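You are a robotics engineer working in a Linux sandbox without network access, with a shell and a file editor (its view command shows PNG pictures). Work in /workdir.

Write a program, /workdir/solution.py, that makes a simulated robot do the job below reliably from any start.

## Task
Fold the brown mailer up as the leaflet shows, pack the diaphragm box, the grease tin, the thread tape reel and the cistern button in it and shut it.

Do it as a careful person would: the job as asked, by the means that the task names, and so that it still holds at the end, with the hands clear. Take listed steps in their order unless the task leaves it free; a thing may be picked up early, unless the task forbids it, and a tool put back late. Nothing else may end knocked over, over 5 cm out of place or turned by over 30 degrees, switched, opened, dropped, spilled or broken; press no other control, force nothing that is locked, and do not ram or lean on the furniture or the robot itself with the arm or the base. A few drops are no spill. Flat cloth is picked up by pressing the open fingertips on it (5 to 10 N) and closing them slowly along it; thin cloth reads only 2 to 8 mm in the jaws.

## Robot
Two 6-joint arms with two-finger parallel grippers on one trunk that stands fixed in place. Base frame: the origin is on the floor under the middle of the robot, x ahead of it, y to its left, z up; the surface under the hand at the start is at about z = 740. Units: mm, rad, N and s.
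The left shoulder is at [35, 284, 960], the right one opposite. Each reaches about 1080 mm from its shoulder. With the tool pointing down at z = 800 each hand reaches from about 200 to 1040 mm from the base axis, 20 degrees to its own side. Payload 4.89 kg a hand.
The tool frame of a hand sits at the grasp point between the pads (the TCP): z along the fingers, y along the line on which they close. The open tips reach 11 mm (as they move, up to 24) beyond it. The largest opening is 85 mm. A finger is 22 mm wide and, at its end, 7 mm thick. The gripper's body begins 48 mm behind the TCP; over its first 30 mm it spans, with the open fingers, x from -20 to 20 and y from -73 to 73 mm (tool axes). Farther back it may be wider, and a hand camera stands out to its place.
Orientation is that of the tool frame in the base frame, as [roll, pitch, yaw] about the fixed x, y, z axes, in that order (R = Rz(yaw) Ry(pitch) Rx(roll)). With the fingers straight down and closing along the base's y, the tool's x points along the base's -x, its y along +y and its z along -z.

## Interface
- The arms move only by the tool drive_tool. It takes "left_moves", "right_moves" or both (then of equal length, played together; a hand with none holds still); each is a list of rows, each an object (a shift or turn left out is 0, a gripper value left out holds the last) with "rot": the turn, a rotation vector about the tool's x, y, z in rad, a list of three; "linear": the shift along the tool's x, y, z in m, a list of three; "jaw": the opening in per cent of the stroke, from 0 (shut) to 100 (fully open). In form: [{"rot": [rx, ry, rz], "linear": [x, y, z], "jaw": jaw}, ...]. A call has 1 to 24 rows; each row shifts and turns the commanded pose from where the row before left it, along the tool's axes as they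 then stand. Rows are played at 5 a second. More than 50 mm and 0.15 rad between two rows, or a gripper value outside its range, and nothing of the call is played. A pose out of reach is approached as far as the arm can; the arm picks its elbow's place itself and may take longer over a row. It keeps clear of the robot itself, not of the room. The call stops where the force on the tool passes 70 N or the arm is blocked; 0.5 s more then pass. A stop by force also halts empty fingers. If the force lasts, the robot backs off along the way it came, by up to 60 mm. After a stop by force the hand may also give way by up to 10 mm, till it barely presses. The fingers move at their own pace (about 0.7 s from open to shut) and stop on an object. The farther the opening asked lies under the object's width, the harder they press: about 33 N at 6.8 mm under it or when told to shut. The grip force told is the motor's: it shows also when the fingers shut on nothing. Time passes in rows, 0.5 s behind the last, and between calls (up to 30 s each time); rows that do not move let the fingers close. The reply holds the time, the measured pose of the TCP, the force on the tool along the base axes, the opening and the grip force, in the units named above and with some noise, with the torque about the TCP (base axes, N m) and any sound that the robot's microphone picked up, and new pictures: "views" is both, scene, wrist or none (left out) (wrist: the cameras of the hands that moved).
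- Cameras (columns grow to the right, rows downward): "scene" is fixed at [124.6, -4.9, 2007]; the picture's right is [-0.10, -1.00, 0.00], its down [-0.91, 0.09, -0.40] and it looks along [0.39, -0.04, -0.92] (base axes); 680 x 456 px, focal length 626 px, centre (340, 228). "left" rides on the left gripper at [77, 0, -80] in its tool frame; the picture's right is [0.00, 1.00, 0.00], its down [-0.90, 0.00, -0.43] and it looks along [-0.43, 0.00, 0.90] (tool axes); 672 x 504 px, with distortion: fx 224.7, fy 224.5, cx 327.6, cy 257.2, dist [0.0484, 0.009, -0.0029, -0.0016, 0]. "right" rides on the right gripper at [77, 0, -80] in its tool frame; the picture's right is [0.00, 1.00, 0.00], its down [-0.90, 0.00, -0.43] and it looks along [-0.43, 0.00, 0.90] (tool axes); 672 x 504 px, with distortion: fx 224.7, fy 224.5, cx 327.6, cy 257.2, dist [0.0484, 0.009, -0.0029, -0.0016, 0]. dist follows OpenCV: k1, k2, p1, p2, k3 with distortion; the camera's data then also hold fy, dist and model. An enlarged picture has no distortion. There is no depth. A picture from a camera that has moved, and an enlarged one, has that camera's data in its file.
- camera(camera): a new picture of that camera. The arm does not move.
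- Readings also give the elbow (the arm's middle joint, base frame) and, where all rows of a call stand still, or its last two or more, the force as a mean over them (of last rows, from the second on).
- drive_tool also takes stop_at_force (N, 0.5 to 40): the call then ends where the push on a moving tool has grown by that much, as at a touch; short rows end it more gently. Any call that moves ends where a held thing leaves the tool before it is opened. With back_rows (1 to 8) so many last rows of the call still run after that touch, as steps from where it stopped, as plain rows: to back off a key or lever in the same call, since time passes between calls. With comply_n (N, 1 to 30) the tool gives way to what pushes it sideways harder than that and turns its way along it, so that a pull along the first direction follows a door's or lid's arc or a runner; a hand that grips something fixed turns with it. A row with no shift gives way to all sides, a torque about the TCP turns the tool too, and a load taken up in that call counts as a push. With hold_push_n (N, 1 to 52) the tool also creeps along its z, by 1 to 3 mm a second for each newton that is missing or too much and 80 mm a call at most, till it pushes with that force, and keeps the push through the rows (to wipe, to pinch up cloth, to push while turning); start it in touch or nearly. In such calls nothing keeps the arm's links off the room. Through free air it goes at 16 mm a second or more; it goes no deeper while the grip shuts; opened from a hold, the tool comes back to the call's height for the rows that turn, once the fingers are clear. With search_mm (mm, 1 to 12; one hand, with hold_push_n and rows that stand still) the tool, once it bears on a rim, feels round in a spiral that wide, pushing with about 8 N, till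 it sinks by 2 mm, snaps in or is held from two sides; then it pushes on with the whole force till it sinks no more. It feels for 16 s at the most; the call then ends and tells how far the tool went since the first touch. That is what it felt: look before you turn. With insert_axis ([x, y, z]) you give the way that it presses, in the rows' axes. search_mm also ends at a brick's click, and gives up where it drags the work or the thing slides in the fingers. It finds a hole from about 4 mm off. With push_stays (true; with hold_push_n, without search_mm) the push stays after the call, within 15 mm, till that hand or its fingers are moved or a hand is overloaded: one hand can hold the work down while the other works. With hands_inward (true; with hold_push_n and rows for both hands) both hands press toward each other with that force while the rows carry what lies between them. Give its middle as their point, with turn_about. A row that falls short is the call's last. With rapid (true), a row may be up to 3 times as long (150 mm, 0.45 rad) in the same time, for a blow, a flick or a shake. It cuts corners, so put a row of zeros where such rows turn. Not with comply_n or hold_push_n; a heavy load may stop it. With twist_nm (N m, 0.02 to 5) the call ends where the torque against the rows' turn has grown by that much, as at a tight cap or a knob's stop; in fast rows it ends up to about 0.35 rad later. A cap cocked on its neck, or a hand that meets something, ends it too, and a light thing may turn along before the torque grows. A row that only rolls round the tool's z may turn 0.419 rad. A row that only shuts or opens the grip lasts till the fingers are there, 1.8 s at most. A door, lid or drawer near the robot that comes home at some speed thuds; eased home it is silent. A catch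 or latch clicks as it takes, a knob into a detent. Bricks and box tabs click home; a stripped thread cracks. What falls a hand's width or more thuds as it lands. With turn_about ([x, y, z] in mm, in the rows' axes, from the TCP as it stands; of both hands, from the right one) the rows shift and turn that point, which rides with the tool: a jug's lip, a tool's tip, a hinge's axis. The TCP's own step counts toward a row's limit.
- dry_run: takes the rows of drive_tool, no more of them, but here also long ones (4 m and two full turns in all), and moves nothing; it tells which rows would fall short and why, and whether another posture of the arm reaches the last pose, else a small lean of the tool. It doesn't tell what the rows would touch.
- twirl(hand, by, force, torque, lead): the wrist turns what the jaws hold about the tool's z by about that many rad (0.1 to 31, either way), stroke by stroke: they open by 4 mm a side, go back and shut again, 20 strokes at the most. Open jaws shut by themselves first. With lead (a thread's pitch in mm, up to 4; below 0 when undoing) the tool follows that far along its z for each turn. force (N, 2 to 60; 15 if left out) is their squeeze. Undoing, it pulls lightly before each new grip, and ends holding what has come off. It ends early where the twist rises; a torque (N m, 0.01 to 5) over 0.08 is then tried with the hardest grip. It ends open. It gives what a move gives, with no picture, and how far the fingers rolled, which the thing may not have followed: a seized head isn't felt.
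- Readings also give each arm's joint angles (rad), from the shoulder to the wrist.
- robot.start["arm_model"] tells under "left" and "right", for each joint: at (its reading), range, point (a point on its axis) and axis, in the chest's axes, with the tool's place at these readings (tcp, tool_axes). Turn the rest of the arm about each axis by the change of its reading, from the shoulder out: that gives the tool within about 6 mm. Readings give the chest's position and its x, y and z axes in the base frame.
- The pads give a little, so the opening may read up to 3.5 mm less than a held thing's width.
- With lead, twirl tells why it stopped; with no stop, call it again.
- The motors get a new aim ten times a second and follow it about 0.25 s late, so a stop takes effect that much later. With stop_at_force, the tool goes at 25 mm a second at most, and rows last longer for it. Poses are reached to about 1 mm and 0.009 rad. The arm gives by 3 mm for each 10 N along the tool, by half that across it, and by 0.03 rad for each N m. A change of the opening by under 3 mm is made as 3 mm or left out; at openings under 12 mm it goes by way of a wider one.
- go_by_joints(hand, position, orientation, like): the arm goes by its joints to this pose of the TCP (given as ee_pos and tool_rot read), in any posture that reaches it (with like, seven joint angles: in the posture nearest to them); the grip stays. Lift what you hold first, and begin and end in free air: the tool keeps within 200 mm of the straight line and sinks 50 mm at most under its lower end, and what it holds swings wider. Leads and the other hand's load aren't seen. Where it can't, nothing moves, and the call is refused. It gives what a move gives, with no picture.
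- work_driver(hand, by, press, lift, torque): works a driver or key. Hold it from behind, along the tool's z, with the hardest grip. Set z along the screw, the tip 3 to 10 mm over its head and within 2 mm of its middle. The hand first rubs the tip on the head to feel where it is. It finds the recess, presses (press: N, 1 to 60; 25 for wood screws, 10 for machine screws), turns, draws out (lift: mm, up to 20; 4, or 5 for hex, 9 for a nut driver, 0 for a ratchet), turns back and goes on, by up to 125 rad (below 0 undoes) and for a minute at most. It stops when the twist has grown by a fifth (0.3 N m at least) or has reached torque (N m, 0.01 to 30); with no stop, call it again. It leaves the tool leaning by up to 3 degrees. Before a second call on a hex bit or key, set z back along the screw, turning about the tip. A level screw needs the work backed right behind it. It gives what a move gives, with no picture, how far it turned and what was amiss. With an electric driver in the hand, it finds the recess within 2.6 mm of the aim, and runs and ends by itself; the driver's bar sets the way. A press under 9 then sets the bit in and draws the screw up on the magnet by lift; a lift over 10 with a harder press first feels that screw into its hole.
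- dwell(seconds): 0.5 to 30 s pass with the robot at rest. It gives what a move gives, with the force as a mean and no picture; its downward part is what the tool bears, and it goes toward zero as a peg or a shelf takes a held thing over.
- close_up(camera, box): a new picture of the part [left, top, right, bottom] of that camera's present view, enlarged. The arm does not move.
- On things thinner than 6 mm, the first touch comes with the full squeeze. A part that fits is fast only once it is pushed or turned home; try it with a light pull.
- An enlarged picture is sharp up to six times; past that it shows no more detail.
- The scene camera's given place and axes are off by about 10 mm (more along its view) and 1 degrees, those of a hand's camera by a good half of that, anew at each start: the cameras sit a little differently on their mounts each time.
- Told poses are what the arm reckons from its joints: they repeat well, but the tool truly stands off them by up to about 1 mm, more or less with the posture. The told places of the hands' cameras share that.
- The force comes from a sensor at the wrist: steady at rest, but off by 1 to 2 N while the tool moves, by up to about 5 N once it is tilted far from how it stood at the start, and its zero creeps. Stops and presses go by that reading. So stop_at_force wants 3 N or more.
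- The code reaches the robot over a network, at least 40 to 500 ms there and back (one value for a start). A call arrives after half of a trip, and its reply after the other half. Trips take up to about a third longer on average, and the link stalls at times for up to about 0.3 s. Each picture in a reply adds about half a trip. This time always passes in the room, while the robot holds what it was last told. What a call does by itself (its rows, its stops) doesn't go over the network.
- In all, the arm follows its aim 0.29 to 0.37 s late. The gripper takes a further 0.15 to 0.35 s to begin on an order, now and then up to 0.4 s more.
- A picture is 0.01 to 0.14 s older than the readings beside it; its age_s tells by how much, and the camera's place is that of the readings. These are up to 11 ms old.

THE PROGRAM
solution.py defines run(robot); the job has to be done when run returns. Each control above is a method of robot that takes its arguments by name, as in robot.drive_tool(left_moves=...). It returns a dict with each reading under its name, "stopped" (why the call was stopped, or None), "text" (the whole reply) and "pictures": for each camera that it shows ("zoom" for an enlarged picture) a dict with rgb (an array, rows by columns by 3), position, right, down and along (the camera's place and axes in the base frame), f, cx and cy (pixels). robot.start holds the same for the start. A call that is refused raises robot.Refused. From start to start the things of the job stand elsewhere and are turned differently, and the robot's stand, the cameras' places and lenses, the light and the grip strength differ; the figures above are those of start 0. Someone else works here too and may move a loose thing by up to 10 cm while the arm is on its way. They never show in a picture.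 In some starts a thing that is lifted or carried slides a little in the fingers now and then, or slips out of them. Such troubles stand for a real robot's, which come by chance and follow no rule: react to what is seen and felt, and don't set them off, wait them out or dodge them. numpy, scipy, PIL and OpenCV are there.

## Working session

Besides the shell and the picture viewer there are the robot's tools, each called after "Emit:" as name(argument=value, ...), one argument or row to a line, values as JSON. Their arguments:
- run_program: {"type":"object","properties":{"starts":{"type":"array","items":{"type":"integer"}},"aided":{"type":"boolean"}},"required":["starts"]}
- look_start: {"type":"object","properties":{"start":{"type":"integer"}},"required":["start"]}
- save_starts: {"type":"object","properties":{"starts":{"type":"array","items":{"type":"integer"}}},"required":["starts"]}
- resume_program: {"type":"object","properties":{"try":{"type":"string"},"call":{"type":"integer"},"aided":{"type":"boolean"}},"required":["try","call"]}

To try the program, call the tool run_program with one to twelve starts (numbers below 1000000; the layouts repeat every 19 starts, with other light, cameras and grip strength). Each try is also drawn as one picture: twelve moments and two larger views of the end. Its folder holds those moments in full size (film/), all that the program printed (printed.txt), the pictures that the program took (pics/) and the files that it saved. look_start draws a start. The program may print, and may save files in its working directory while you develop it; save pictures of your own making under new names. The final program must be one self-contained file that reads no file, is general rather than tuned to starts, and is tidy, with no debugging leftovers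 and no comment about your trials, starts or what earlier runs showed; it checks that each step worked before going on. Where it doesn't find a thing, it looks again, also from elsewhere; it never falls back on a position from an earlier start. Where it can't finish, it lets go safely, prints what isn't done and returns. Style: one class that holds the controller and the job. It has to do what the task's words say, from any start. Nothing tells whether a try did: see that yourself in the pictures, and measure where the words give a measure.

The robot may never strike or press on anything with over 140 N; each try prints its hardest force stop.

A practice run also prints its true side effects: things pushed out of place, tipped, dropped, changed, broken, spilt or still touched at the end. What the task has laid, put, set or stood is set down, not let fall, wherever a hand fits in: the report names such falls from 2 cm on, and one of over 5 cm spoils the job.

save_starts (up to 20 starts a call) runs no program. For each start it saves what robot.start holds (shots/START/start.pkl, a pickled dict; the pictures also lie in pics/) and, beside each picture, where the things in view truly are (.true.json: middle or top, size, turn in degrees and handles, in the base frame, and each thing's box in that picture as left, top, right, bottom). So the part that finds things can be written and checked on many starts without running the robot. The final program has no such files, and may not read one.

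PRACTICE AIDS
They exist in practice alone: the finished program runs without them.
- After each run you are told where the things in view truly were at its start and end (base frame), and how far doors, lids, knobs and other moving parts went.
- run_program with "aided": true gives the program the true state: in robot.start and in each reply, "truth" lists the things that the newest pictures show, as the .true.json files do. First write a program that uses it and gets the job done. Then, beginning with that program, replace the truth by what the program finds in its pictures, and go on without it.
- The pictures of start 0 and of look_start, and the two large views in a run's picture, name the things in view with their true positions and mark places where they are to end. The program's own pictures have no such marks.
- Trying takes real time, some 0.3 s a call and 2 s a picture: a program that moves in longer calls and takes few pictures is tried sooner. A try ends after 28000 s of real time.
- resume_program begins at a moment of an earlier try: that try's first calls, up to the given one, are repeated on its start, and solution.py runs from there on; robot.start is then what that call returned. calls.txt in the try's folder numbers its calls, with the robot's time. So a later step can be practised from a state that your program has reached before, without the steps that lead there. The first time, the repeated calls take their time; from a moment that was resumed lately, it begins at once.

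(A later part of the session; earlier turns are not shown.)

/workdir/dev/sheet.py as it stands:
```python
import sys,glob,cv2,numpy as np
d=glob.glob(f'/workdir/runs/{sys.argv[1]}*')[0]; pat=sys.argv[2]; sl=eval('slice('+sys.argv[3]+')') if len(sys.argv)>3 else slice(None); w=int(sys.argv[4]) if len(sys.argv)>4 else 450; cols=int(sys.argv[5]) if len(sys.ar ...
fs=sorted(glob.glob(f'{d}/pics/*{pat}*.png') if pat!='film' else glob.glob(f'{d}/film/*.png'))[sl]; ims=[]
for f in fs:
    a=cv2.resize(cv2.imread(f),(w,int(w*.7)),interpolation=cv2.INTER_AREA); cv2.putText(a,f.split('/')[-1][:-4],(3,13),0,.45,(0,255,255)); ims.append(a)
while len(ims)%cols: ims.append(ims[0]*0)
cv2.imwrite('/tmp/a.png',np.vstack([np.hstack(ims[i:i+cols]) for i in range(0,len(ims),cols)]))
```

```bash
cd /workdir; cat dev/mot.py; cat dev/aid.py
```

```text
import math
import re
import numpy as np
from scipy.spatial.transform import Rotation as Rot

HANDS = ('left', 'right')
X, Y, Z = np.eye(3)


def vec(*v):
    return np.array(v, float)


def unit(v):
    v = np.asarray(v, float)
    return v / np.linalg.norm(v)


def turn(axis, deg):
    return Rot.from_rotvec(unit(axis) * math.radians(deg)).as_matrix()


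def sin(deg):
    return math.sin(math.radians(deg))


def cos(deg):
    return math.cos(math.radians(deg))


def attitude(spin=0., side=0., back=0.):
    """Tool axes in the mailer's frame: fingers down and camera in front, then spun about the
    vertical, leant toward +x by side and toward +y by back."""
    return turn(X, -back) @ turn(Y, side) @ turn(Z, spin) @ np.array([[0, -1, 0], [-1, 0, 0], [0, 0, -1.]])


def tip_length(width):
    """How far the fingertips reach beyond the TCP at this opening."""
    return math.sqrt(57.5 ** 2 - (width / 2 - 5.7) ** 2) - 33


class Trouble(Exception):
    pass


class Motion:
    def __init__(self, robot):
        self.robot = robot
        self.now = robot.start
        self.carrying = False
        self.aim = {h: self.measured(h) for h in HANDS}
        self.jaw = {h: min(85., self.now[h + '_grip_width']) for h in HANDS}
        self.origin, self.axes = vec(0, 0, 740), turn(Z, -90)

    def measured(self, hand):
        return vec(*self.now[hand + '_ee_pos']), Rot.from_euler('xyz', self.now[hand + '_tool_rot']).as_matrix()

    def force(self, hand):
        return self.axes.T @ vec(*self.now[hand + '_force'])

    def tip(self, hand, measured=False):
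        """Middle between the fingertips, and the tool's axes, in the mailer's frame."""
        p, R = self.measured(hand) if measured else self.aim[hand]
        return self.axes.T @ (p + R[:, 2] * tip_length(self.jaw[hand]) - self.origin), self.axes.T @ R

    def move(self, left=None, right=None, speed=200., rate=40., **options):
        """Plays paths of (tip, axes[, opening]) in the mailer's frame; two paths run in step."""
        paths = {h: p for h, p in zip(HANDS, (left, right)) if p}
        at = {h: self.tip(h) + (self.jaw[h],) for h in paths}
        steps = {h: [] for h in paths}
        for i in range(max(map(len, paths.values()))):
            goal, count = {}, 1
            for h, path in paths.items():
                point = path[min(i, len(path) - 1)]
                p, R = np.asarray(point[0], float), at[h][1] if point[1] is None else point[1]
                spin = Rot.from_matrix(at[h][1].T @ R).as_rotvec()
                goal[h] = p, R, point[2] if len(point) > 2 else at[h][2], spin
                way = np.linalg.norm(p - at[h][0])
                count = max(count, math.ceil(way * 5 / speed - 1e-6), math.ceil((way + 25 * np.linalg.norm(spin)) / 36),
                            math.ceil(math.degrees(np.linalg.norm(spin)) * 5 / rate - 1e-6))
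            for h, (p, R, width, spin) in goal.items():
                p0, R0, width0 = at[h]
                for k in np.arange(1, count + 1) / count:
                    Rk = self.axes @ R0 @ Rot.from_rotvec(spin * k).as_matrix()
                    reach = tip_length(width0) * (1 - k) + tip_length(width) * k
                    steps[h].append((self.origin + self.axes @ (p0 + (p - p0) * k) - Rk[:, 2] * reach, Rk, width))
                at[h] = p, R, width
        done = 0
        while done < len(steps[h]):
            stopped = self.play({h: s[done:done + 24] for h, s in steps.items()}, options)
            if not stopped:
                done += 24
            elif 'left the tool' in stopped and not self.carrying:
                done += max(0, int(re.search(r'row (\d+)', stopped).group(1)) - 1) if 'row' in stopped else 0
            elif 'stop_at_force' in options:
                return False
            else:
                raise Trouble(stopped)
        return True

    def play(self, steps, options):
        moves = {}
        for h, poses in steps.items():
            (p0, R0), rows = self.aim[h], []
            for p, R, width in poses:
                rows.append({'linear': (R0.T @ (p - p0) / 1000).tolist(), 'rot': Rot.from_matrix(R0.T @ R).as_rotvec().tolist()})
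                if width != self.jaw[h]:
                    rows[-1]['jaw'], self.jaw[h] = width / .85, width
                p0, R0 = p, R
            moves[h + '_moves'], self.aim[h] = rows, (p0, R0)
        self.now = self.robot.drive_tool(**moves, **options)
        extra = [l for l in self.now['text'].split('\n') if l and not l.startswith(('clock', 'left_', 'right_', 'chest', 'stops so far', 'left joints allow', 'right joints allow'))]
        if extra and not (self.now['stopped'] and ('stop_at_force' in options or 'left the tool' in self.now['stopped'])):
            print('   TEXT', ' '.join(extra)[:300])
        if self.now['stopped']:
            for h in steps:
                self.aim[h] = self.measured(h)
        return self.now['stopped']

    def go(self, hand, *path, **options):
        return self.move(**{hand: path}, **options)

    def shift(self, hand, *offset, **options):
        return self.go(hand, (self.tip(hand)[0] + offset, None), **options)

    def grip(self, hand, width):
        self.play({hand: [self.aim[hand] + (width,)]}, {})

    @staticmethod
    def against(point, normal, R, width=0.):
        """Tip place at which the outermost corner of the fingertips touches a face at point."""
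        return np.asarray(point, float) + normal * (11 * abs(normal @ R[:, 0]) + (7.5 + width / 2) * abs(normal @ R[:, 1]))
class Aid(Fold):
    edge = 520
    def truth(self, cam='scene'):
        r = self.robot.camera(camera=cam); tr = r['truth']; tr = tr['things'] if isinstance(tr, dict) else tr
        self.T = {t['name'].replace('brown mailer ', ''): t for t in tr}
        if 'scene' in r['pictures']: self.sc = r['pictures']['scene']
        return self.T
    def locate(self, fresh=True):
        for cam in ('scene', 'left', 'right'):
            if fresh: self.truth(cam)
            fresh = True
            if 'brown mailer' in self.T: break
        t = self.T['brown mailer']
        self.origin, self.axes = vec(t['centre'][0], t['centre'][1], 740), turn(Z, t['yaw'])
    def find(self, name):
        for cam in ('scene', 'left', 'right'):
            if name in self.truth(cam): break
        t = self.T[name]
        return vec(*t['centre']), t['yaw']
    def zoom(self, half=200, p=(0, 20, 40)):
        if not hasattr(self, 'sc'): self.truth()
        c = self.sc; d = self.origin + self.axes @ p - c['position']; z = d @ c['along']
        u = c['cx'] + c['f'] * (d @ c['right']) / z; v = c['cy'] + c['f'] * (d @ c['down']) / z; a = half * c['f'] / z
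        r = self.robot.close_up(camera='scene', box=[max(0, int(u - a)), max(0, int(v - a * .67)), min(680, int(u + a)), min(456, int(v + a * .67))])
        tr = r['truth']; tr = tr['things'] if isinstance(tr, dict) else tr
        self.T = {t['name'].replace('brown mailer ', ''): t for t in tr}
    def note(self, tag, cam=None):
        if tag in ('front ear', 'back ear', 'wall held', 'upright', 'level', 'side'): return
        if tag == 'pressed': cam = 'right'
        if tag in ('pinched', 'in slot', 'home'): cam = 'right' if self.tip('right')[0][0] > 60 else 'left'
        self.truth(cam) if cam else self.zoom()
        m = self.T.get('brown mailer'); ab = lambda n: ''.join(w[0] for w in n.split()).upper() if ' ' in n else n
        print(f"[{tag}] t={self.now['clock']:.0f}", f"({m['centre'][0] - self.edge:.0f},{m['centre'][1]:.0f},{m['centre'][2]:.0f}) {m['yaw']:.0f} {m['tilt']}" if m else '', '|',
              ' '.join(f"{ab(n)}={t['now']:.0f}" for n, t in sorted(self.T.items()) if abs(t.get('now', 0)) > 1.5), '|',
              *[','.join(f'{v:.0f}' for v in self.force(h)) for h in HANDS])
        if tag in ITEMS and tag in self.T: print('    at', np.round(self.axes.T @ (self.T[tag]['centre'] - self.origin)), self.T[tag]['tilt'], self.T[tag]['yaw'])
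```

```bash
cd /workdir; cat dev/fold.py
```

```text
from mot import *


MIDDLE = vec(0, 75, 0)
BOX, TIN, REEL, BUTTON = 'diaphragm box', 'grease tin', 'thread tape reel', 'cistern button'
ITEMS = {BOX: (44, 19, -1), TIN: (45, 19, -1), REEL: (52, 17, 1), BUTTON: (50, 19, 1)}


class Fold(Motion):
    def note(self, tag):
        pass

    def locate(self):
        t = {t['name']: t for t in self.robot.camera(camera='scene')['truth']}['brown mailer']
        self.origin, self.axes = vec(t['centre'][0], t['centre'][1], 740), turn(Z, t['yaw'])

    def find(self, name):
        t = {t['name']: t for t in self.robot.camera(camera='scene')['truth']}[name]
        return vec(*t['centre']), t['yaw']

    def cages(self):
        """Pairs of (fingertip place, way out) in notches of the outline that hold the blank between them."""
        neck, corner, tuck = (vec(115, 113.8, 0), vec(24, 6, 0)), (vec(150.3, -65.7, 0), vec(11, -11, 0)), (vec(90.5, 218.6, 0), vec(11, 8, 0))
        flip = lambda notch: tuple(v * (-1, 1, 1) for v in notch)
        pairs = [(flip(neck), neck), (flip(corner), tuck), (flip(tuck), corner)]
        return pairs + [pair[::-1] for pair in pairs]

    def plan_stroke(self, middle, yaw, goal):
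        """The cage and the turn that bring the blank furthest toward its goal."""
        wanted = (-90 - yaw + 180) % 360 - 180
        best = None
        for rank, pair in enumerate(self.cages()):
            places = [middle + turn(Z, yaw) @ (notch[0] + notch[1] - MIDDLE) for notch in pair]
            line = places[0] - places[1]
            slant = math.degrees(math.atan2(-line[0], line[1]))
            far = max(np.linalg.norm((p - (60, y, 0))[:2]) for p, y in zip(places, (420, -420)))
            swing = np.clip(slant + wanted, -52, 52) - slant
            cost = abs(wanted - swing) + 10 * max(0, abs(slant) - 54) + 10 * max(0, far - 905) + 2 * (rank % 3 > 0)
            if best is None or cost < best[0]:
                best = cost, pair, swing
        return best[1], best[2], abs(wanted - best[2]) < .5

    def carry_blank(self, goal):
        for _ in range(6):
            self.locate()
            yaw = math.degrees(math.atan2(self.axes[1, 0], self.axes[0, 0]))
            middle = self.origin + self.axes @ MIDDLE
            print('blank', np.round(middle - goal, 1), round(yaw, 1))
            if abs(yaw + 90) < 1.3 and abs(middle[0] - goal[0]) < 2.1 and abs(middle[1] - goal[1]) < 15:
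                return
            pair, swing, last = self.plan_stroke(middle, yaw, goal)
            R = attitude(spin=0 if cos(yaw + swing / 2 + 90) > 0 else 180)
            self.move(*[[(p + out + 90 * Z, R, 0), (p + out + 8 * Z, R)] for p, out in pair], rate=42)
            self.move(*[[(p + out + .7 * Z, R), (p + .7 * Z, R)] for p, out in pair], speed=40)
            way = self.axes.T @ (goal + (0 if last else 25) * X - middle)
            count = max(2, math.ceil(abs(swing) / 5))
            paths = [[(MIDDLE + way * k + turn(Z, swing * k) @ (p - MIDDLE) + .7 * Z, turn(Z, swing * k) @ R)
                      for k in np.arange(1, count + 1) / count] for p, _ in pair]
            self.move(*paths, speed=110)
            self.move(*[[(path[-1][0] + turn(Z, swing) @ out / 3, None), (path[-1][0] + turn(Z, swing) @ out / 3 + 90 * Z, None)]
                        for path, (_, out) in zip(paths, pair)])
        raise Trouble('the blank could not be brought to the table edge')

    def pin(self, hand, x, y, R, depth=7.):
        self.go(hand, (self.against((x, y, 3 - depth), Z, R), R), speed=50)

    def unpin(self, hand):
        p = self.tip(hand)[0]
        self.go(hand, ((p[0], p[1], 15), None), ((p[0], p[1] - 12, 75), None))

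    def behind_lid(self, angle, x=None, reach=None, gap=0.):
        """Fingertip behind the back wall or the lid when that stands at angle."""
        R = attitude(-90, np.interp(angle, (50, 100), (55, 20)), np.interp(angle, (25, 80, 95, 140), (0, 36, 36, 0)))
        x = np.interp(angle, (20, 70, 100, 115), (104, 92, 40, 20)) if x is None else x
        reach = np.interp(angle, (70, 100, 120, 140), (112, 100, 95, 37)) if reach is None else reach
        out = vec(0, sin(angle), -cos(angle))
        point = vec(x, 56.5 + reach * cos(angle), 1.5 + reach * sin(angle)) + (1.5 + gap) * out
        return self.against(point, out, R), R

    def fold_back_wall(self):
        up, rod = attitude(), attitude(-90, 55)
        self.move(left=[((0, -100, 120), up, 60), ((0, -100, 12), up)], right=[((170, 168, 120), rod, 0), ((155, 168, 30), rod)])
        self.go('left', ((0, -100, -7), up), speed=40)
        self.go('right', ((145, 168, 13), rod), ((106, 168, 13), rod), speed=100)
        self.go('left', ((0, -100, 3), up), speed=15)
        leant = attitude(back=-18)
        self.go('left', ((0, -100, 25), up), ((15, -12, 35), leant, 75))
        self.pin('left', 15, -12, leant, 10)
        self.go('right', *[self.behind_lid(a) for a in range(10, 111, 10)], speed=100)
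        self.go('right', *[self.behind_lid(a) for a in range(100, 39, -10)], speed=100)
        flank = attitude(-90, -18)
        self.go('left', ((15, -12, 15), leant), ((15, -20, 40), leant), ((-172, -10, 50), flank), ((-172, 0, 15), flank), rate=42)
        self.pin('left', -172, 0, flank, 16)
        self.go('right', *[self.behind_lid(a) for a in range(50, 151, 10)], speed=100)
        self.go('right', (self.behind_lid(155)[0] - 10 * Z, None), speed=30)
        self.robot.dwell(seconds=9)
        self.note('pressed')
        self.go('right', *[self.behind_lid(a, 20, 37 if a > 105 else 60) for a in range(150, 89, -10)], self.behind_lid(80, 70, 90), self.behind_lid(65, 110, 100),
                ((170, 130, 100), attitude(-90, 45, 15)), ((210, 110, 130), attitude(-45, 30)), speed=130)
        self.go('left', ((-172, 0, 30), flank), ((-172, -10, 120), flank, 0))
        self.note('release')

    def before_front_wall(self, angle, gap=0., x=40.):
        """Fingertip under or before the front wall when that stands at angle."""
        lean = np.interp(angle, (60, 110), (30, 0))
        R = attitude(0, 18, -lean)
        along, out = vec(0, -cos(angle), sin(angle)), vec(0, -sin(angle), -cos(angle))
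        hinge = vec(x, -56.5, 1.5)
        if angle < 90 - lean:
            face, down = vec(0, cos(lean), sin(lean)), vec(0, sin(lean), -cos(lean))
            return hinge + 48 * along + 1.5 * out + 14 * down - (11 + gap) * face, R
        return self.against(hinge + np.interp(angle, (100, 160), (34, 38)) * along + (1.5 + gap) * out, out, R), R

    def fold_front_wall(self):
        post = attitude(0, -19, -11)
        start, R = self.before_front_wall(0, 2)
        self.move(left=[((-90, -15, 120), post, 0), ((-32, -2, 70), post), ((-32, 11, 20), post)],
                  right=[((200, -40, 150), attitude(0, 18)), (start + (20, -25, 100), attitude(0, 18, -15))])
        self.pin('left', -32, 11, post, 17)
        self.go('right', (start + (0, -16, 20), R), (start + (0, -10, -10), R), (start + (0, 0, -8), R), speed=120)
        self.go('right', *[self.before_front_wall(a) for a in range(0, 61, 10)], speed=50)
        self.go('right', *[self.before_front_wall(a) for a in range(70, 151, 10)], speed=60)
        self.go('right', (self.before_front_wall(155)[0] - 10 * Z, None), speed=30)
        self.robot.dwell(seconds=9)
        self.note('pressed')
        self.go('right', *[self.before_front_wall(a) for a in range(150, 69, -10)], self.before_front_wall(70, 15), speed=80)
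        self.unpin('left')
        self.note('release')

    def outside_ear(self, side, end, angle, gap=0.):
        """Fingertip outside an ear (side: +1 right, end: +1 back) when that is turned in by angle."""
        R = attitude(0, side * 40, np.interp(angle, (35, 85), (0, -24))) if end > 0 else attitude(0, side * np.interp(angle, (35, 80), (25, 40)))
        along, out = vec(side * cos(angle), -end * sin(angle), 0), vec(side * sin(angle), end * cos(angle), 0)
        return self.against(vec(side * 89.8, end * 56.5, np.interp(angle, (35, 90), (10, 17))) + np.interp(angle, (0, 30, 60), (44, 40, 34)) * along + (1.5 + gap) * out, out, R), R

    def fold_ears(self, side):
        work, other = HANDS[::-side]
        post = attitude(0, -side * 14, -10)
        start, R = self.outside_ear(side, -1, 0, 46)
        self.move(**{other: [((-side * 60, -10, 110), post, 0), ((-side * 25, 6, 20), post)], work: [(start + (side * 40, -10, 100), R, 0)]})
        self.pin(other, -side * 25, 6, post, 10)
        self.go(work, (start, R))
        self.go(work, *[self.outside_ear(side, -1, a) for a in range(0, 161, 16)], speed=60)
        self.note('front ear')
        start, R = self.outside_ear(side, 1, 0, 44)
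        self.go(work, *[self.outside_ear(side, -1, a) for a in (130, 110, 90)], ((side * 135, -10, 22), R), ((side * 172, 30, 22), R),
                ((side * 172, start[1], 22), R), (start, R), speed=120)
        self.go(work, *[self.outside_ear(side, 1, a) for a in range(0, 161, 16)], speed=60)
        self.note('back ear')
        self.go(work, *[self.outside_ear(side, 1, a) for a in (130, 110, 90)], ((side * 140, 0, 30), None), ((side * 160, -10, 110), attitude(0, side * 25)), speed=120)
        self.unpin(other)
        self.note('ears')

    def slide_tray(self, x):
        """Takes the tray by its front wall and slides it, square to the table's edge, until its middle is at x."""
        R = attitude(90, 8)
        self.move(left=[((-200, -20, 150), attitude(0, -15))], right=[((60, -60, 120), R, 36), ((38, -60, 70), R), ((34, -59, 22), R)])
        self.go('right', ((34, -56.5, 22), R, 6))
        self.grip('right', 0)
        self.note('wall held')
        self.origin, self.axes = vec(x, self.origin[1], self.origin[2]), turn(Z, -90)
        self.go('right', ((34, -56.5, 22), R), speed=70)
        self.grip('right', 30)
        self.go('right', ((44, -58, 100), R))

    def fork(self, side, point, lean, y, width=40.):
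        """Open gripper leant outward whose inner fingertip is at point (x, z)."""
        R = attitude(0, side * lean, np.interp(lean, (25, 55), (-10, 3)))
        reach = width / 2 + 3.75
        return vec(side * (point[0] + reach * cos(lean)), y, point[1] - reach * sin(lean)), R, width

    def roll_side(self, side):
        work, other = HANDS[::-side]
        post = attitude(-side * 45, -side * 16, -9)
        self.move(**{other: [((-side * 60, -10, 120), post, 0), ((-side * 32, 4, 20), post)],
                     work: [self.fork(side, (220, 120), 40, -46, 0), self.fork(side, (220, 25), 58, -48, 0)]})
        self.pin(other, -side * 38, 4, post, 14)
        self.go(work, self.fork(side, (210, -20), 58, -48, 0), self.fork(side, (175, -20), 58, -48, 0), speed=100)
        path = []
        for a in range(0, 91, 10):
            reach, off = 80, np.interp(a, (0, 30, 90), (16, 6, 3))
            path.append(self.fork(side, (93.3 + reach * cos(a) + off * sin(a), 1.5 + reach * sin(a) - off * cos(a)), 58, np.interp(a, (35, 80), (-46, 0)), 40 * (a > 60)))
        self.go(work, *path, speed=80)
        self.note('upright')
        self.go(work, self.fork(side, (84, 82), 58, 0), self.fork(side, (70, 78), 50, 0), self.fork(side, (61, 68), 40, 0), self.fork(side, (57, 56), 32, 0), speed=50)
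        self.note('level')
        self.go(work, self.fork(side, (56, 44), 20, 0), self.fork(side, (56, 32), 8, 0), self.fork(side, (57, 14), 0, 0), self.fork(side, (72, 13), -5, 0), speed=50)
        up = attitude(back=-10)
        self.go(work, ((side * 91, 0, 12), up, 22), speed=30)
        self.grip(work, 0)
        self.note('pinched')
        self.grip(work, 26)
        self.note('in slot')
        R = attitude(side * 90, 0, -10)
        self.go(work, ((side * 89, -12, 72), up), ((side * 89, -22, 76), attitude(side * 45, 0, -12), 0), ((side * 88, -12, 72), R))
        self.go(work, (self.against((side * 87, -7, 55), Z, R), R), speed=60)
        self.go(work, (self.against((side * 87, -7, 35), Z, R), R), speed=20)
        self.note('home')
        self.go(work, ((side * 88, -9, 60), R), ((side * 150, -35, 120), attitude(side * 45, side * 15, -10)))
        self.unpin(other)
        self.go(other, ((-side * 90, -20, 140), attitude(0, -side * 20)))
        self.note('side')

    def pick(self, hand, name):
        place, yaw = self.find(name)
        width = ITEMS[name][0]
        away = self.axes.T @ (place - (60, 420 if hand == 'left' else -420, 740))
        spin = math.degrees(math.atan2(-away[0], away[1]))
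        if name == BOX:
            spin += (yaw - spin + 90) % 180 - 90
        R, p = turn(Z, spin) @ attitude(back=-12), self.axes.T @ (place - self.origin) * (1, 1, 0)
        self.go(hand, (p + 110 * Z, R, min(85, width + 30)), (p + 35 * Z, R))
        self.go(hand, (p + 7.5 * Z, R), speed=60)
        self.go(hand, (p + 7.5 * Z, R, width + 4))
        self.play({hand: [self.aim[hand] + (width - 8,)]}, {})
        print(name, 'held', self.now[hand + '_grip_width'], self.now[hand + '_grasp_force'], self.tip(hand, True)[0])
        self.carrying = True
        self.shift(hand, 0, 0, 100, speed=120)

    def pack(self, name, floor):
        side = ITEMS[name][2]
        hand, R, width = HANDS[side > 0], attitude(back=-12), ITEMS[name][0]
        self.pick(hand, name)
        p = vec(33 if side > 0 else -36, 4, floor + 7.5)
        self.go(hand, ((side * 230, -15, 110), R), ((p[0], p[1] - 12, 100), R), ((p[0], p[1], 68), R))
        self.go(hand, (p + 9 * Z, R), speed=80)
        touched = not self.go(hand, (p - 5 * Z, R), speed=10, stop_at_force=4)
        print(name, 'down', touched, self.now[hand + '_grip_width'], self.tip(hand, True)[0], self.force(hand))
        self.carrying = False
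        self.shift(hand, 0, 0, .5)
        self.grip(hand, width + 8)
        self.go(hand, ((p[0], p[1], 70), R), ((p[0], -20, 100), R), ((side * 230, -25, 120), R))
        self.note(name)

    def lid_frame(self, wall, lid):
        """Moves the frame so that the lid stands upright in it, as on a square tray."""
        hinge = self.origin + self.axes @ (0, 56.5 + 47.9 * cos(wall), 1.5 + 47.9 * sin(wall))
        self.axes = self.axes @ turn(X, wall + lid - 90)
        self.origin = hinge - self.axes @ (0, 56.5, 49.4)

    def fold_wing(self, side):
        """Turns a wing in with the front finger and pinches it flat on the lid."""
        hand, R = HANDS[::-side][0], attitude(-side * 90, side * 60)
        arc = [((side * (87.4 + 27 * cos(a) + 1.5 * sin(a)), 77.5 - 27 * sin(a) + 1.5 * cos(a), 98), R, 27) for a in range(0, 91, 15)]
        self.go(hand, ((side * 150, 92, 115), R, 27), ((side * 114, 92, 98), R))
        self.go(hand, *arc, ((side * 40, 50.5, 96), R), speed=60)
        self.go(hand, ((side * 40, 54, 96), R, 12))
        self.grip(hand, 0)
        self.note('wing')

    def outside_flap(self, angle, gap=0.):
        R, along, out = attitude(0, -30), vec(0, -sin(angle), cos(angle)), vec(0, cos(angle), sin(angle))
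        return self.against(vec(-5, 56.5, 159) + 31 * along + (1.5 + gap) * out, out, R), R

    def crease_lid(self):
        R = attitude(-90, 55)
        start = self.outside_flap(0, 16)
        self.move(left=[((-200, 20, 240), start[1], 0)], right=[((190, 20, 200), R, 44), ((150, 56.5, 175), R)])
        self.go('right', ((61, 56.5, 112), R), speed=100)
        self.grip('right', 0)
        self.note('lid held')
        self.go('left', (start[0] + (-60, 0, 50), None), start)
        self.go('left', *[self.outside_flap(a) for a in range(0, 126, 15)], self.outside_flap(125), speed=60)
        self.robot.dwell(seconds=6)
        self.note('flap')
        self.go('left', *[self.outside_flap(a) for a in (105, 85, 65)], self.outside_flap(60, 20), ((-170, 70, 200), attitude(45, -45)), speed=130)
        self.fold_wing(-1)
        self.grip('right', 30)
        self.go('right', ((150, 56.5, 170), R))
        self.fold_wing(1)
        self.move(*[[((side * 42, 58.5 - width / 2, 97), None, width) for width in range(16, 45, 4)] + [((side * 42, 36.5, 97), None, 70)] for side in (-1, 1)])
        self.move(*[[((side * 140, 36.5, 120), None), ((side * 190, 10, 170), attitude(-side * 45, side * 30))] for side in (-1, 1)])
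        self.note('creased')

    def on_lid(self, angle, gap=0.):
        """Open hand with its front finger on the lid; from 60 degrees on its rear finger backs the back wall."""
        lean = np.interp(angle, (0, 30, 60, 90), (8, 18, 40, 10))
        along, out, across = vec(0, -sin(angle), cos(angle)), vec(0, cos(angle), sin(angle)), vec(0, cos(lean), -sin(lean))
        reach = np.interp(angle, (0, 20, 40, 60, 75, 90), (86, 80, 66, 52.5, 55, 57))
        tip = vec(-10, 56.5, 49.4) + reach * along + (1.5 + gap) * out + across * (30 + 7.5 * (out @ across > 0))
        return tip + 4.1 * vec(0, sin(lean), cos(lean)), attitude(-90, 22, lean), 60

    def on_flap(self, lid, flap, reach=30., gap=0.):
        R, angle = attitude(0, -18, -33), lid + flap
        along, out = vec(0, -sin(angle), cos(angle)), vec(0, cos(angle), sin(angle))
        return self.against(vec(-5, 56.5 - 109.6 * sin(lid), 49.4 + 109.6 * cos(lid)) + reach * along + (1.5 + gap) * out, out, R), R

    def shut(self):
        start, (above, R), hold = self.on_lid(-8, gap=8), self.on_flap(58, 55, gap=14), attitude(-90, -22)
        self.move(left=[((-140, -15, 130), hold, 0), ((-100, -15, 75), hold), ((-96, -15, 58), hold)],
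                  right=[(start[0] + (190, 0, 10), start[1], 60), (start[0] + (140, 0, 0), None), start])
        self.go('left', ((-96, -15, 40), hold), speed=40)
        self.note('tray held')
        self.go('right', *[self.on_lid(a) for a in range(-8, 57, 8)], self.on_lid(62), speed=60)
        self.note('half')
        self.go('left', ((-97, -15, 58), hold), ((-115, -70, 72), attitude(-60, -25, -10)), ((-70, -115, above[2]), attitude(-20, -20, -25)), (above, R))
        self.note('before')
        self.go('left', *[self.on_flap(59, a) for a in range(60, 121, 10)], self.on_flap(59, 122), speed=60)
        self.note('flap in')
        for steps in (((64, 122, 28), (68, 121, 25)), ((73, 117, 17), (77, 112, 10))):
            self.move(left=[self.on_flap(*step) for step in steps], right=[self.on_lid(step[0] + 3) for step in steps], speed=30)
            self.note('entering')
        self.go('left', ((-15, -85, 68), R), ((-130, -90, 130), attitude(0, -18, -20)))
        self.go('right', self.on_lid(86), self.on_lid(90), self.on_lid(90, gap=-2), speed=25)
        self.robot.dwell(seconds=8)
        self.note('pressed')
        self.go('right', self.on_lid(90, gap=10), ((150, -40, 170), None))
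        self.note('shut')
        self.robot.dwell(seconds=8)
        self.note('later')
```

```bash
cd /workdir; ls runs/037_start0 runs/037_start0/pics; cat runs/037_start0/pics/005_left.json; cat shots/0/pics/000_scene.true.json | head -c 3500; ls shots/0 shots/0/pics
```

```text
runs/037_start0:
calls.txt
film
film.png
pics
printed.txt
solution.py

runs/037_start0/pics:
000_left.json
000_left.png
000_right.json
000_right.png
000_scene.json
000_scene.png
002_left.json
002_left.png
002_right.json
002_right.png
005_left.json
005_left.png
005_right.json
005_right.png
007_left.json
007_left.png
007_right.json
007_right.png
010_left.json
010_left.png
010_right.json
010_right.png
{"position": [642.7, 229.8, 1153.6], "right": [0.0013, 1.0, -0.0018], "down": [0.9018, -0.0004, 0.4323], "along": [0.4323, -0.0022, -0.9018], "f": 224.7, "cx": 327.6, "cy": 257.2, "fy": 224.5, "dist": [0.0484, 0.009, -0.0029, -0.0016, 0], "model": "radial", "age_s": 0.047}{"time_s": 0.0, "things": [{"name": "brown mailer", "centre": [535.0, 37.0, 741.0], "size": [186.0, 113.0, 3.0], "yaw": -104.0, "tilt": 0, "foot_top_z": [740.0, 743.0], "box": [250, 252, 347, 316]}, {"name": "diaphragm box", "centre": [437.0, 273.0, 749.0], "size": [56.0, 44.0, 19.0], "yaw": 145.0, "tilt": 0, "foot_top_z": [740.0, 759.0], "box": [168, 321, 203, 357]}, {"name": "brown mailer inside", "top": [539.0, 36.0, 743.0], "size": [142.0, 86.0], "yaw": -104.0}, {"name": "grease tin", "centre": [745.0, 180.0, 749.0], "size": [45.0, 45.0, 19.0], "yaw": -62.0, "tilt": 0, "foot_top_z": [740.0, 759.0], "box": [216, 187, 237, 208]}, {"name": "thread tape reel", "centre": [576.0, -262.0, 748.0], "size": [52.0, 52.0, 17.0], "yaw": -103.0, "tilt": 0, "foot_top_z": [740.0, 757.0], "box": [424, 238, 450, 263]}, {"name": "cistern button",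 "centre": [686.0, -256.0, 749.0], "size": [50.0, 50.0, 19.0], "yaw": -88.0, "tilt": 0, "foot_top_z": [740.0, 759.0], "box": [415, 192, 430, 214]}, {"name": "brown mailer right back ear", "centre": [584.0, -93.0, 741.0], "handles": [[575.0, -112.0, 741.0]], "moves": "turns", "axis": [-0.97, 0.24, 0.0], "pivot": [592.0, -70.0, 741.0], "now": 0.0, "shut_open": [90.0, 0.0], "box": [345, 244, 371, 266]}, {"name": "brown mailer right inner wall", "centre": [493.0, -130.0, 741.0], "handles": [[489.0, -145.0, 741.0]], "moves": "turns", "axis": [-0.97, 0.24, 0.0], "pivot": [499.0, -107.0, 741.0], "now": 0.0, "shut_open": [90.0, 0.0], "box": [365, 269, 394, 320]}, {"name": "brown mailer right lid wing", "centre": [667.0, -99.0, 741.0], "handles": [[676.0, -115.0, 741.0]], "moves": "turns", "axis": [-0.97, 0.24, 0.0], "pivot": [668.0, -81.0, 741.0], "now": 0.0, "shut_open": [90.0, 0.0], "box": [345, 199, 368, 241]}, {"name": "brown mailer right wall top", "centre": [500.0, -104.0, 741.0], "moves": "turns", "axis": [-0.97, 0.24, 0.0], "pivot": [500.0, -100.0, 741.0], "now": 0.0, "shut_open": [90.0, 0.0], "box": [362, 268, 372, 318]}, {"name": "brown mailer left wall top", "centre": [570.0, 177.0, 741.0], "moves": "turns", "axis": [0.97, -0.24, 0.0], "pivot": [569.0, 174.0, 741.0], "now": 0.0, "shut_open": [90.0, 0.0], "box": [224, 250, 238, 298]}, {"name": "brown mailer left front ear", "centre": [485.0, 167.0, 741.0], "handles": [[494.0, 185.0, 741.0]], "moves": "turns", "axis": [0.97, -0.24, 0.0], "pivot": [478.0, 144.0, 741.0], "now": -0.0, "shut_open": [90.0, 0.0], "box": [224, 301, 251, 324]}, {"name": "brown mailer left inner wall", "centre": [576.0, 203.0, 741.0], "handles": [[580.0, 219.0, 741.0]], "moves": "turns", "axis": [0.97, -0.24, 0.0], "pivot": [571.0, 180.0, 741.0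], "now": 0.0, "shut_open": [90.0, 0.0], "box": [203, 248, 235, 298]}, {"name": "brown mailer left outer wall", "centre": [563.0, 151.0, 741.0], "moves": "turns", "axis": [0.97, -0.24, 0.0], "pivot": [557.0, 127.0, 741.0], "now": 0.0, "shut_open": [90.0, 0.0], "box": [227, 248, 260, 303]}, {"name": "brown mailer right outer wall", "centre": [506.0, -77.0, 741.0], "moves": "turns", "axis": [-0.97, 0.24, 0.0], "pivot": [512.0, -54.0, 741.0], "now": 0.0, "shut_open": [90.0, 0.0], "box": [339, 264, 370, 319]}, {"name": "brown mailer left back ear", "centre": [639.0, 129.0, 741.0], "handles": [[640.0, 149.0, 741.0]], "moves": "turns", "axis": [0.97, -0.24, 0.0], "pivot": [635.0, 104.0, 741.0], "now": 0.0, "shut_open": [90.0, 0.0], "box": [239, 232, 266, 251]}]}shots/0:
pics
start.pkl

shots/0/pics:
000_left.json
000_left.png
000_left.true.json
000_right.json
000_right.png
000_right.true.json
000_scene.json
000_scene.png
000_scene.true.json
```

```bash
cd /workdir; python3 dev/sheet.py 037_start0 '' 'None' 480 4
```

```text
(no output)
```

View /tmp/a.png

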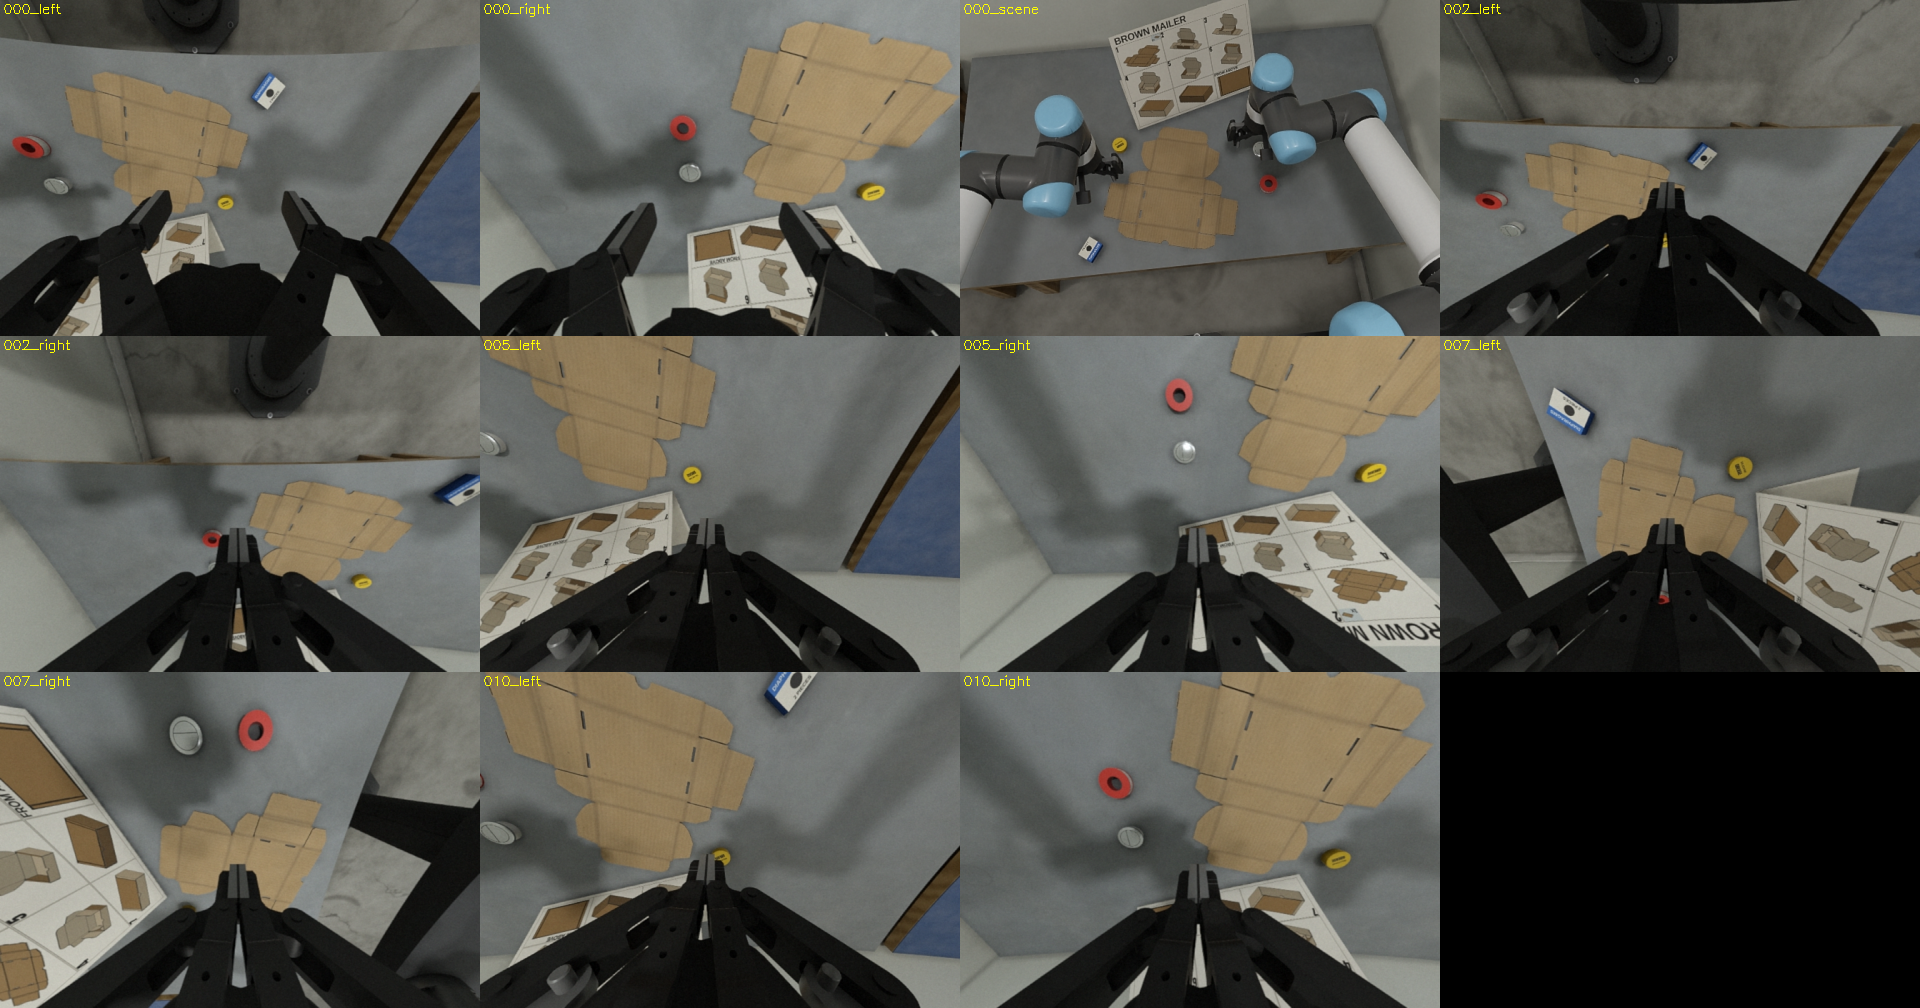

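```bash
cd /workdir; for r in 026 031 032 033 036; do echo $r; ls runs/${r}_start18/pics | grep png | tr '\n' ' '; echo; done; cat runs/036_start18/printed.txt | cut -c1-220; cat runs/033_start18/printed.txt | cut -c1-220 | head -20
```

```text
026
009_scene.png 010_scene.png 031_right.png 036_zoom.png 037_scene.png 048_right.png 051_zoom.png 052_scene.png 064_zoom.png 076_zoom.png 084_scene.png 090_zoom.png 092_right.png 094_right.png 100_right.png 103_left.png 
031
086_scene.png 096_right.png 099_right.png 104_right.png 118_left.png 121_left.png 126_left.png 138_zoom.png 
032
139_zoom.png 140_scene.png 142_scene.png 143_scene.png 156_zoom.png 157_scene.png 158_scene.png 171_zoom.png 172_scene.png 173_scene.png 186_zoom.png 187_scene.png 188_scene.png 201_zoom.png 202_scene.png 
033
206_scene.png 207_scene.png 211_zoom.png 216_zoom.png 222_zoom.png 230_zoom.png 233_zoom.png 234_scene.png 239_zoom.png 241_zoom.png 243_zoom.png 248_right.png 250_zoom.png 252_zoom.png 
036
236_zoom.png 237_scene.png 240_zoom.png 242_zoom.png 244_zoom.png 246_zoom.png 248_zoom.png 251_zoom.png 255_right.png 257_zoom.png 260_zoom.png 
[tray held] t=364 (102,45,741) -90 0 | FW=90 LBE=90 LFE=90 LIW=93 LLW=103 LOW=90 LWT=86 RLW=94 TF=64 | -1,-6,23 1,-1,0
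[half] t=368 (102,45,741) -90 0 | BW=92 LBE=90 LFE=90 LIW=93 LLW=103 LOW=90 LWT=86 lid=58 RLW=94 TF=64 | -1,-5,23 -1,0,4
[before] t=372 (102,45,741) -90 0 | BW=92 LBE=90 LIW=93 LLW=103 LWT=86 lid=58 RBE=90 RLW=94 RWT=93 TF=64 | -1,-1,1 -1,-0,5
[flap in] t=375 (106,45,741) -91 0 | BW=92 FW=90 LBE=90 LIW=93 LLW=103 LWT=86 lid=61 RLW=94 RWT=93 TF=109 | -1,-7,5 -1,4,2
[entering] t=376 (106,45,741) -91 0 | BW=92 FW=90 LBE=90 LIW=93 LLW=103 LWT=86 lid=68 RLW=94 RWT=93 TF=107 | -0,-6,2 -1,5,2
[entering] t=377 (104,44,741) -91 0 | BW=92 FW=90 LBE=90 LIW=93 LLW=103 LWT=86 lid=77 RLW=94 RWT=93 TF=99 | -1,-1,1 -0,1,2
[pressed] t=381 (102,45,741) -91 0 | BW=92 FW=89 LIW=93 LLW=103 LWT=86 lid=88 RBE=90 RLW=94 RWT=93 TF=91 | 0,-0,0 1,0,5
[shut] t=392 (102,45,741) -91 0 | LIW=93 LLW=103 LOW=89 LWT=86 RFE=90 RIW=86 RLW=94 ROW=89 RWT=93 TF=91 | 0,-0,0 0,-1,0
[later] t=392 (102,45,741) -91 0 | LIW=93 LLW=103 LOW=89 LWT=86 RFE=90 RIW=86 RLW=94 ROW=89 RWT=93 TF=91 | 0,-0,0 0,-1,0
[lid held] t=313 (98,44,741) -90 0 | BW=90 FW=90 RBE=90 RFE=90 RIW=86 RLW=2 ROW=89 RWT=93 | -0,-1,1 0,-2,1
[flap] t=318 (97,44,742) -89 0 | BW=90 RBE=90 RFE=90 RIW=86 RLW=3 ROW=89 RWT=93 TF=111 | 1,1,11 -1,-4,1
[wing] t=341 (99,45,742) -90 0 | BW=90 LBE=90 LIW=93 LLW=172 LWT=86 RBE=90 RWT=93 TF=64 | 1,-1,1 -0,-2,1
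[wing] t=352 (98,45,742) -90 0 | BW=90 LBE=90 LLW=172 LWT=86 RBE=90 RIW=86 RLW=172 RWT=93 TF=64 | 2,-1,1 -0,-1,2
[creased] t=357 (102,45,741) -90 0 | LBE=90 LFE=90 LIW=93 LLW=104 LOW=89 LWT=86 RIW=86 RLW=94 ROW=89 RWT=93 | 1,-1,1 1,-1,0
[half] t=368 (116,45,766) -90 26 | BW=90 FW=90 LLW=103 LWT=86 lid=47 RIW=86 RLW=94 ROW=89 RWT=93 TF=119 | -1,-1,0 -1,-1,8
[flap in] t=371 (116,45,766) -90 26 | BW=90 FW=90 LFE=90 LLW=103 LWT=86 lid=47 RIW=86 RLW=94 RWT=93 TF=119 | -1,-0,1 -1,-1,7
[entered] t=373 (121,45,772) -90 33 | BW=90 FW=90 LLW=103 LWT=86 lid=62 RIW=86 RLW=94 ROW=89 RWT=93 TF=119 | -0,-0,1 -1,-2,4
[pressed] t=376 (159,45,741) -90 0 | BW=90 FW=90 LLW=103 LWT=86 lid=42 RIW=86 RLW=94 ROW=89 RWT=93 TF=105 | -0,-0,1 -0,-1,2
[shut] t=387 (157,39,741) -90 0 | LIW=93 LLW=103 LOW=89 LWT=86 lid=34 RFE=90 RIW=86 RLW=94 ROW=89 RWT=93 TF=70 | 0,-1,1 -0,-0,0
[later] t=387 (157,39,741) -90 0 | LIW=93 LLW=103 LOW=89 LWT=86 lid=34 RFE=90 RIW=86 RLW=94 ROW=89 RWT=93 TF=70 | 0,-1,1 -0,-0,0
```

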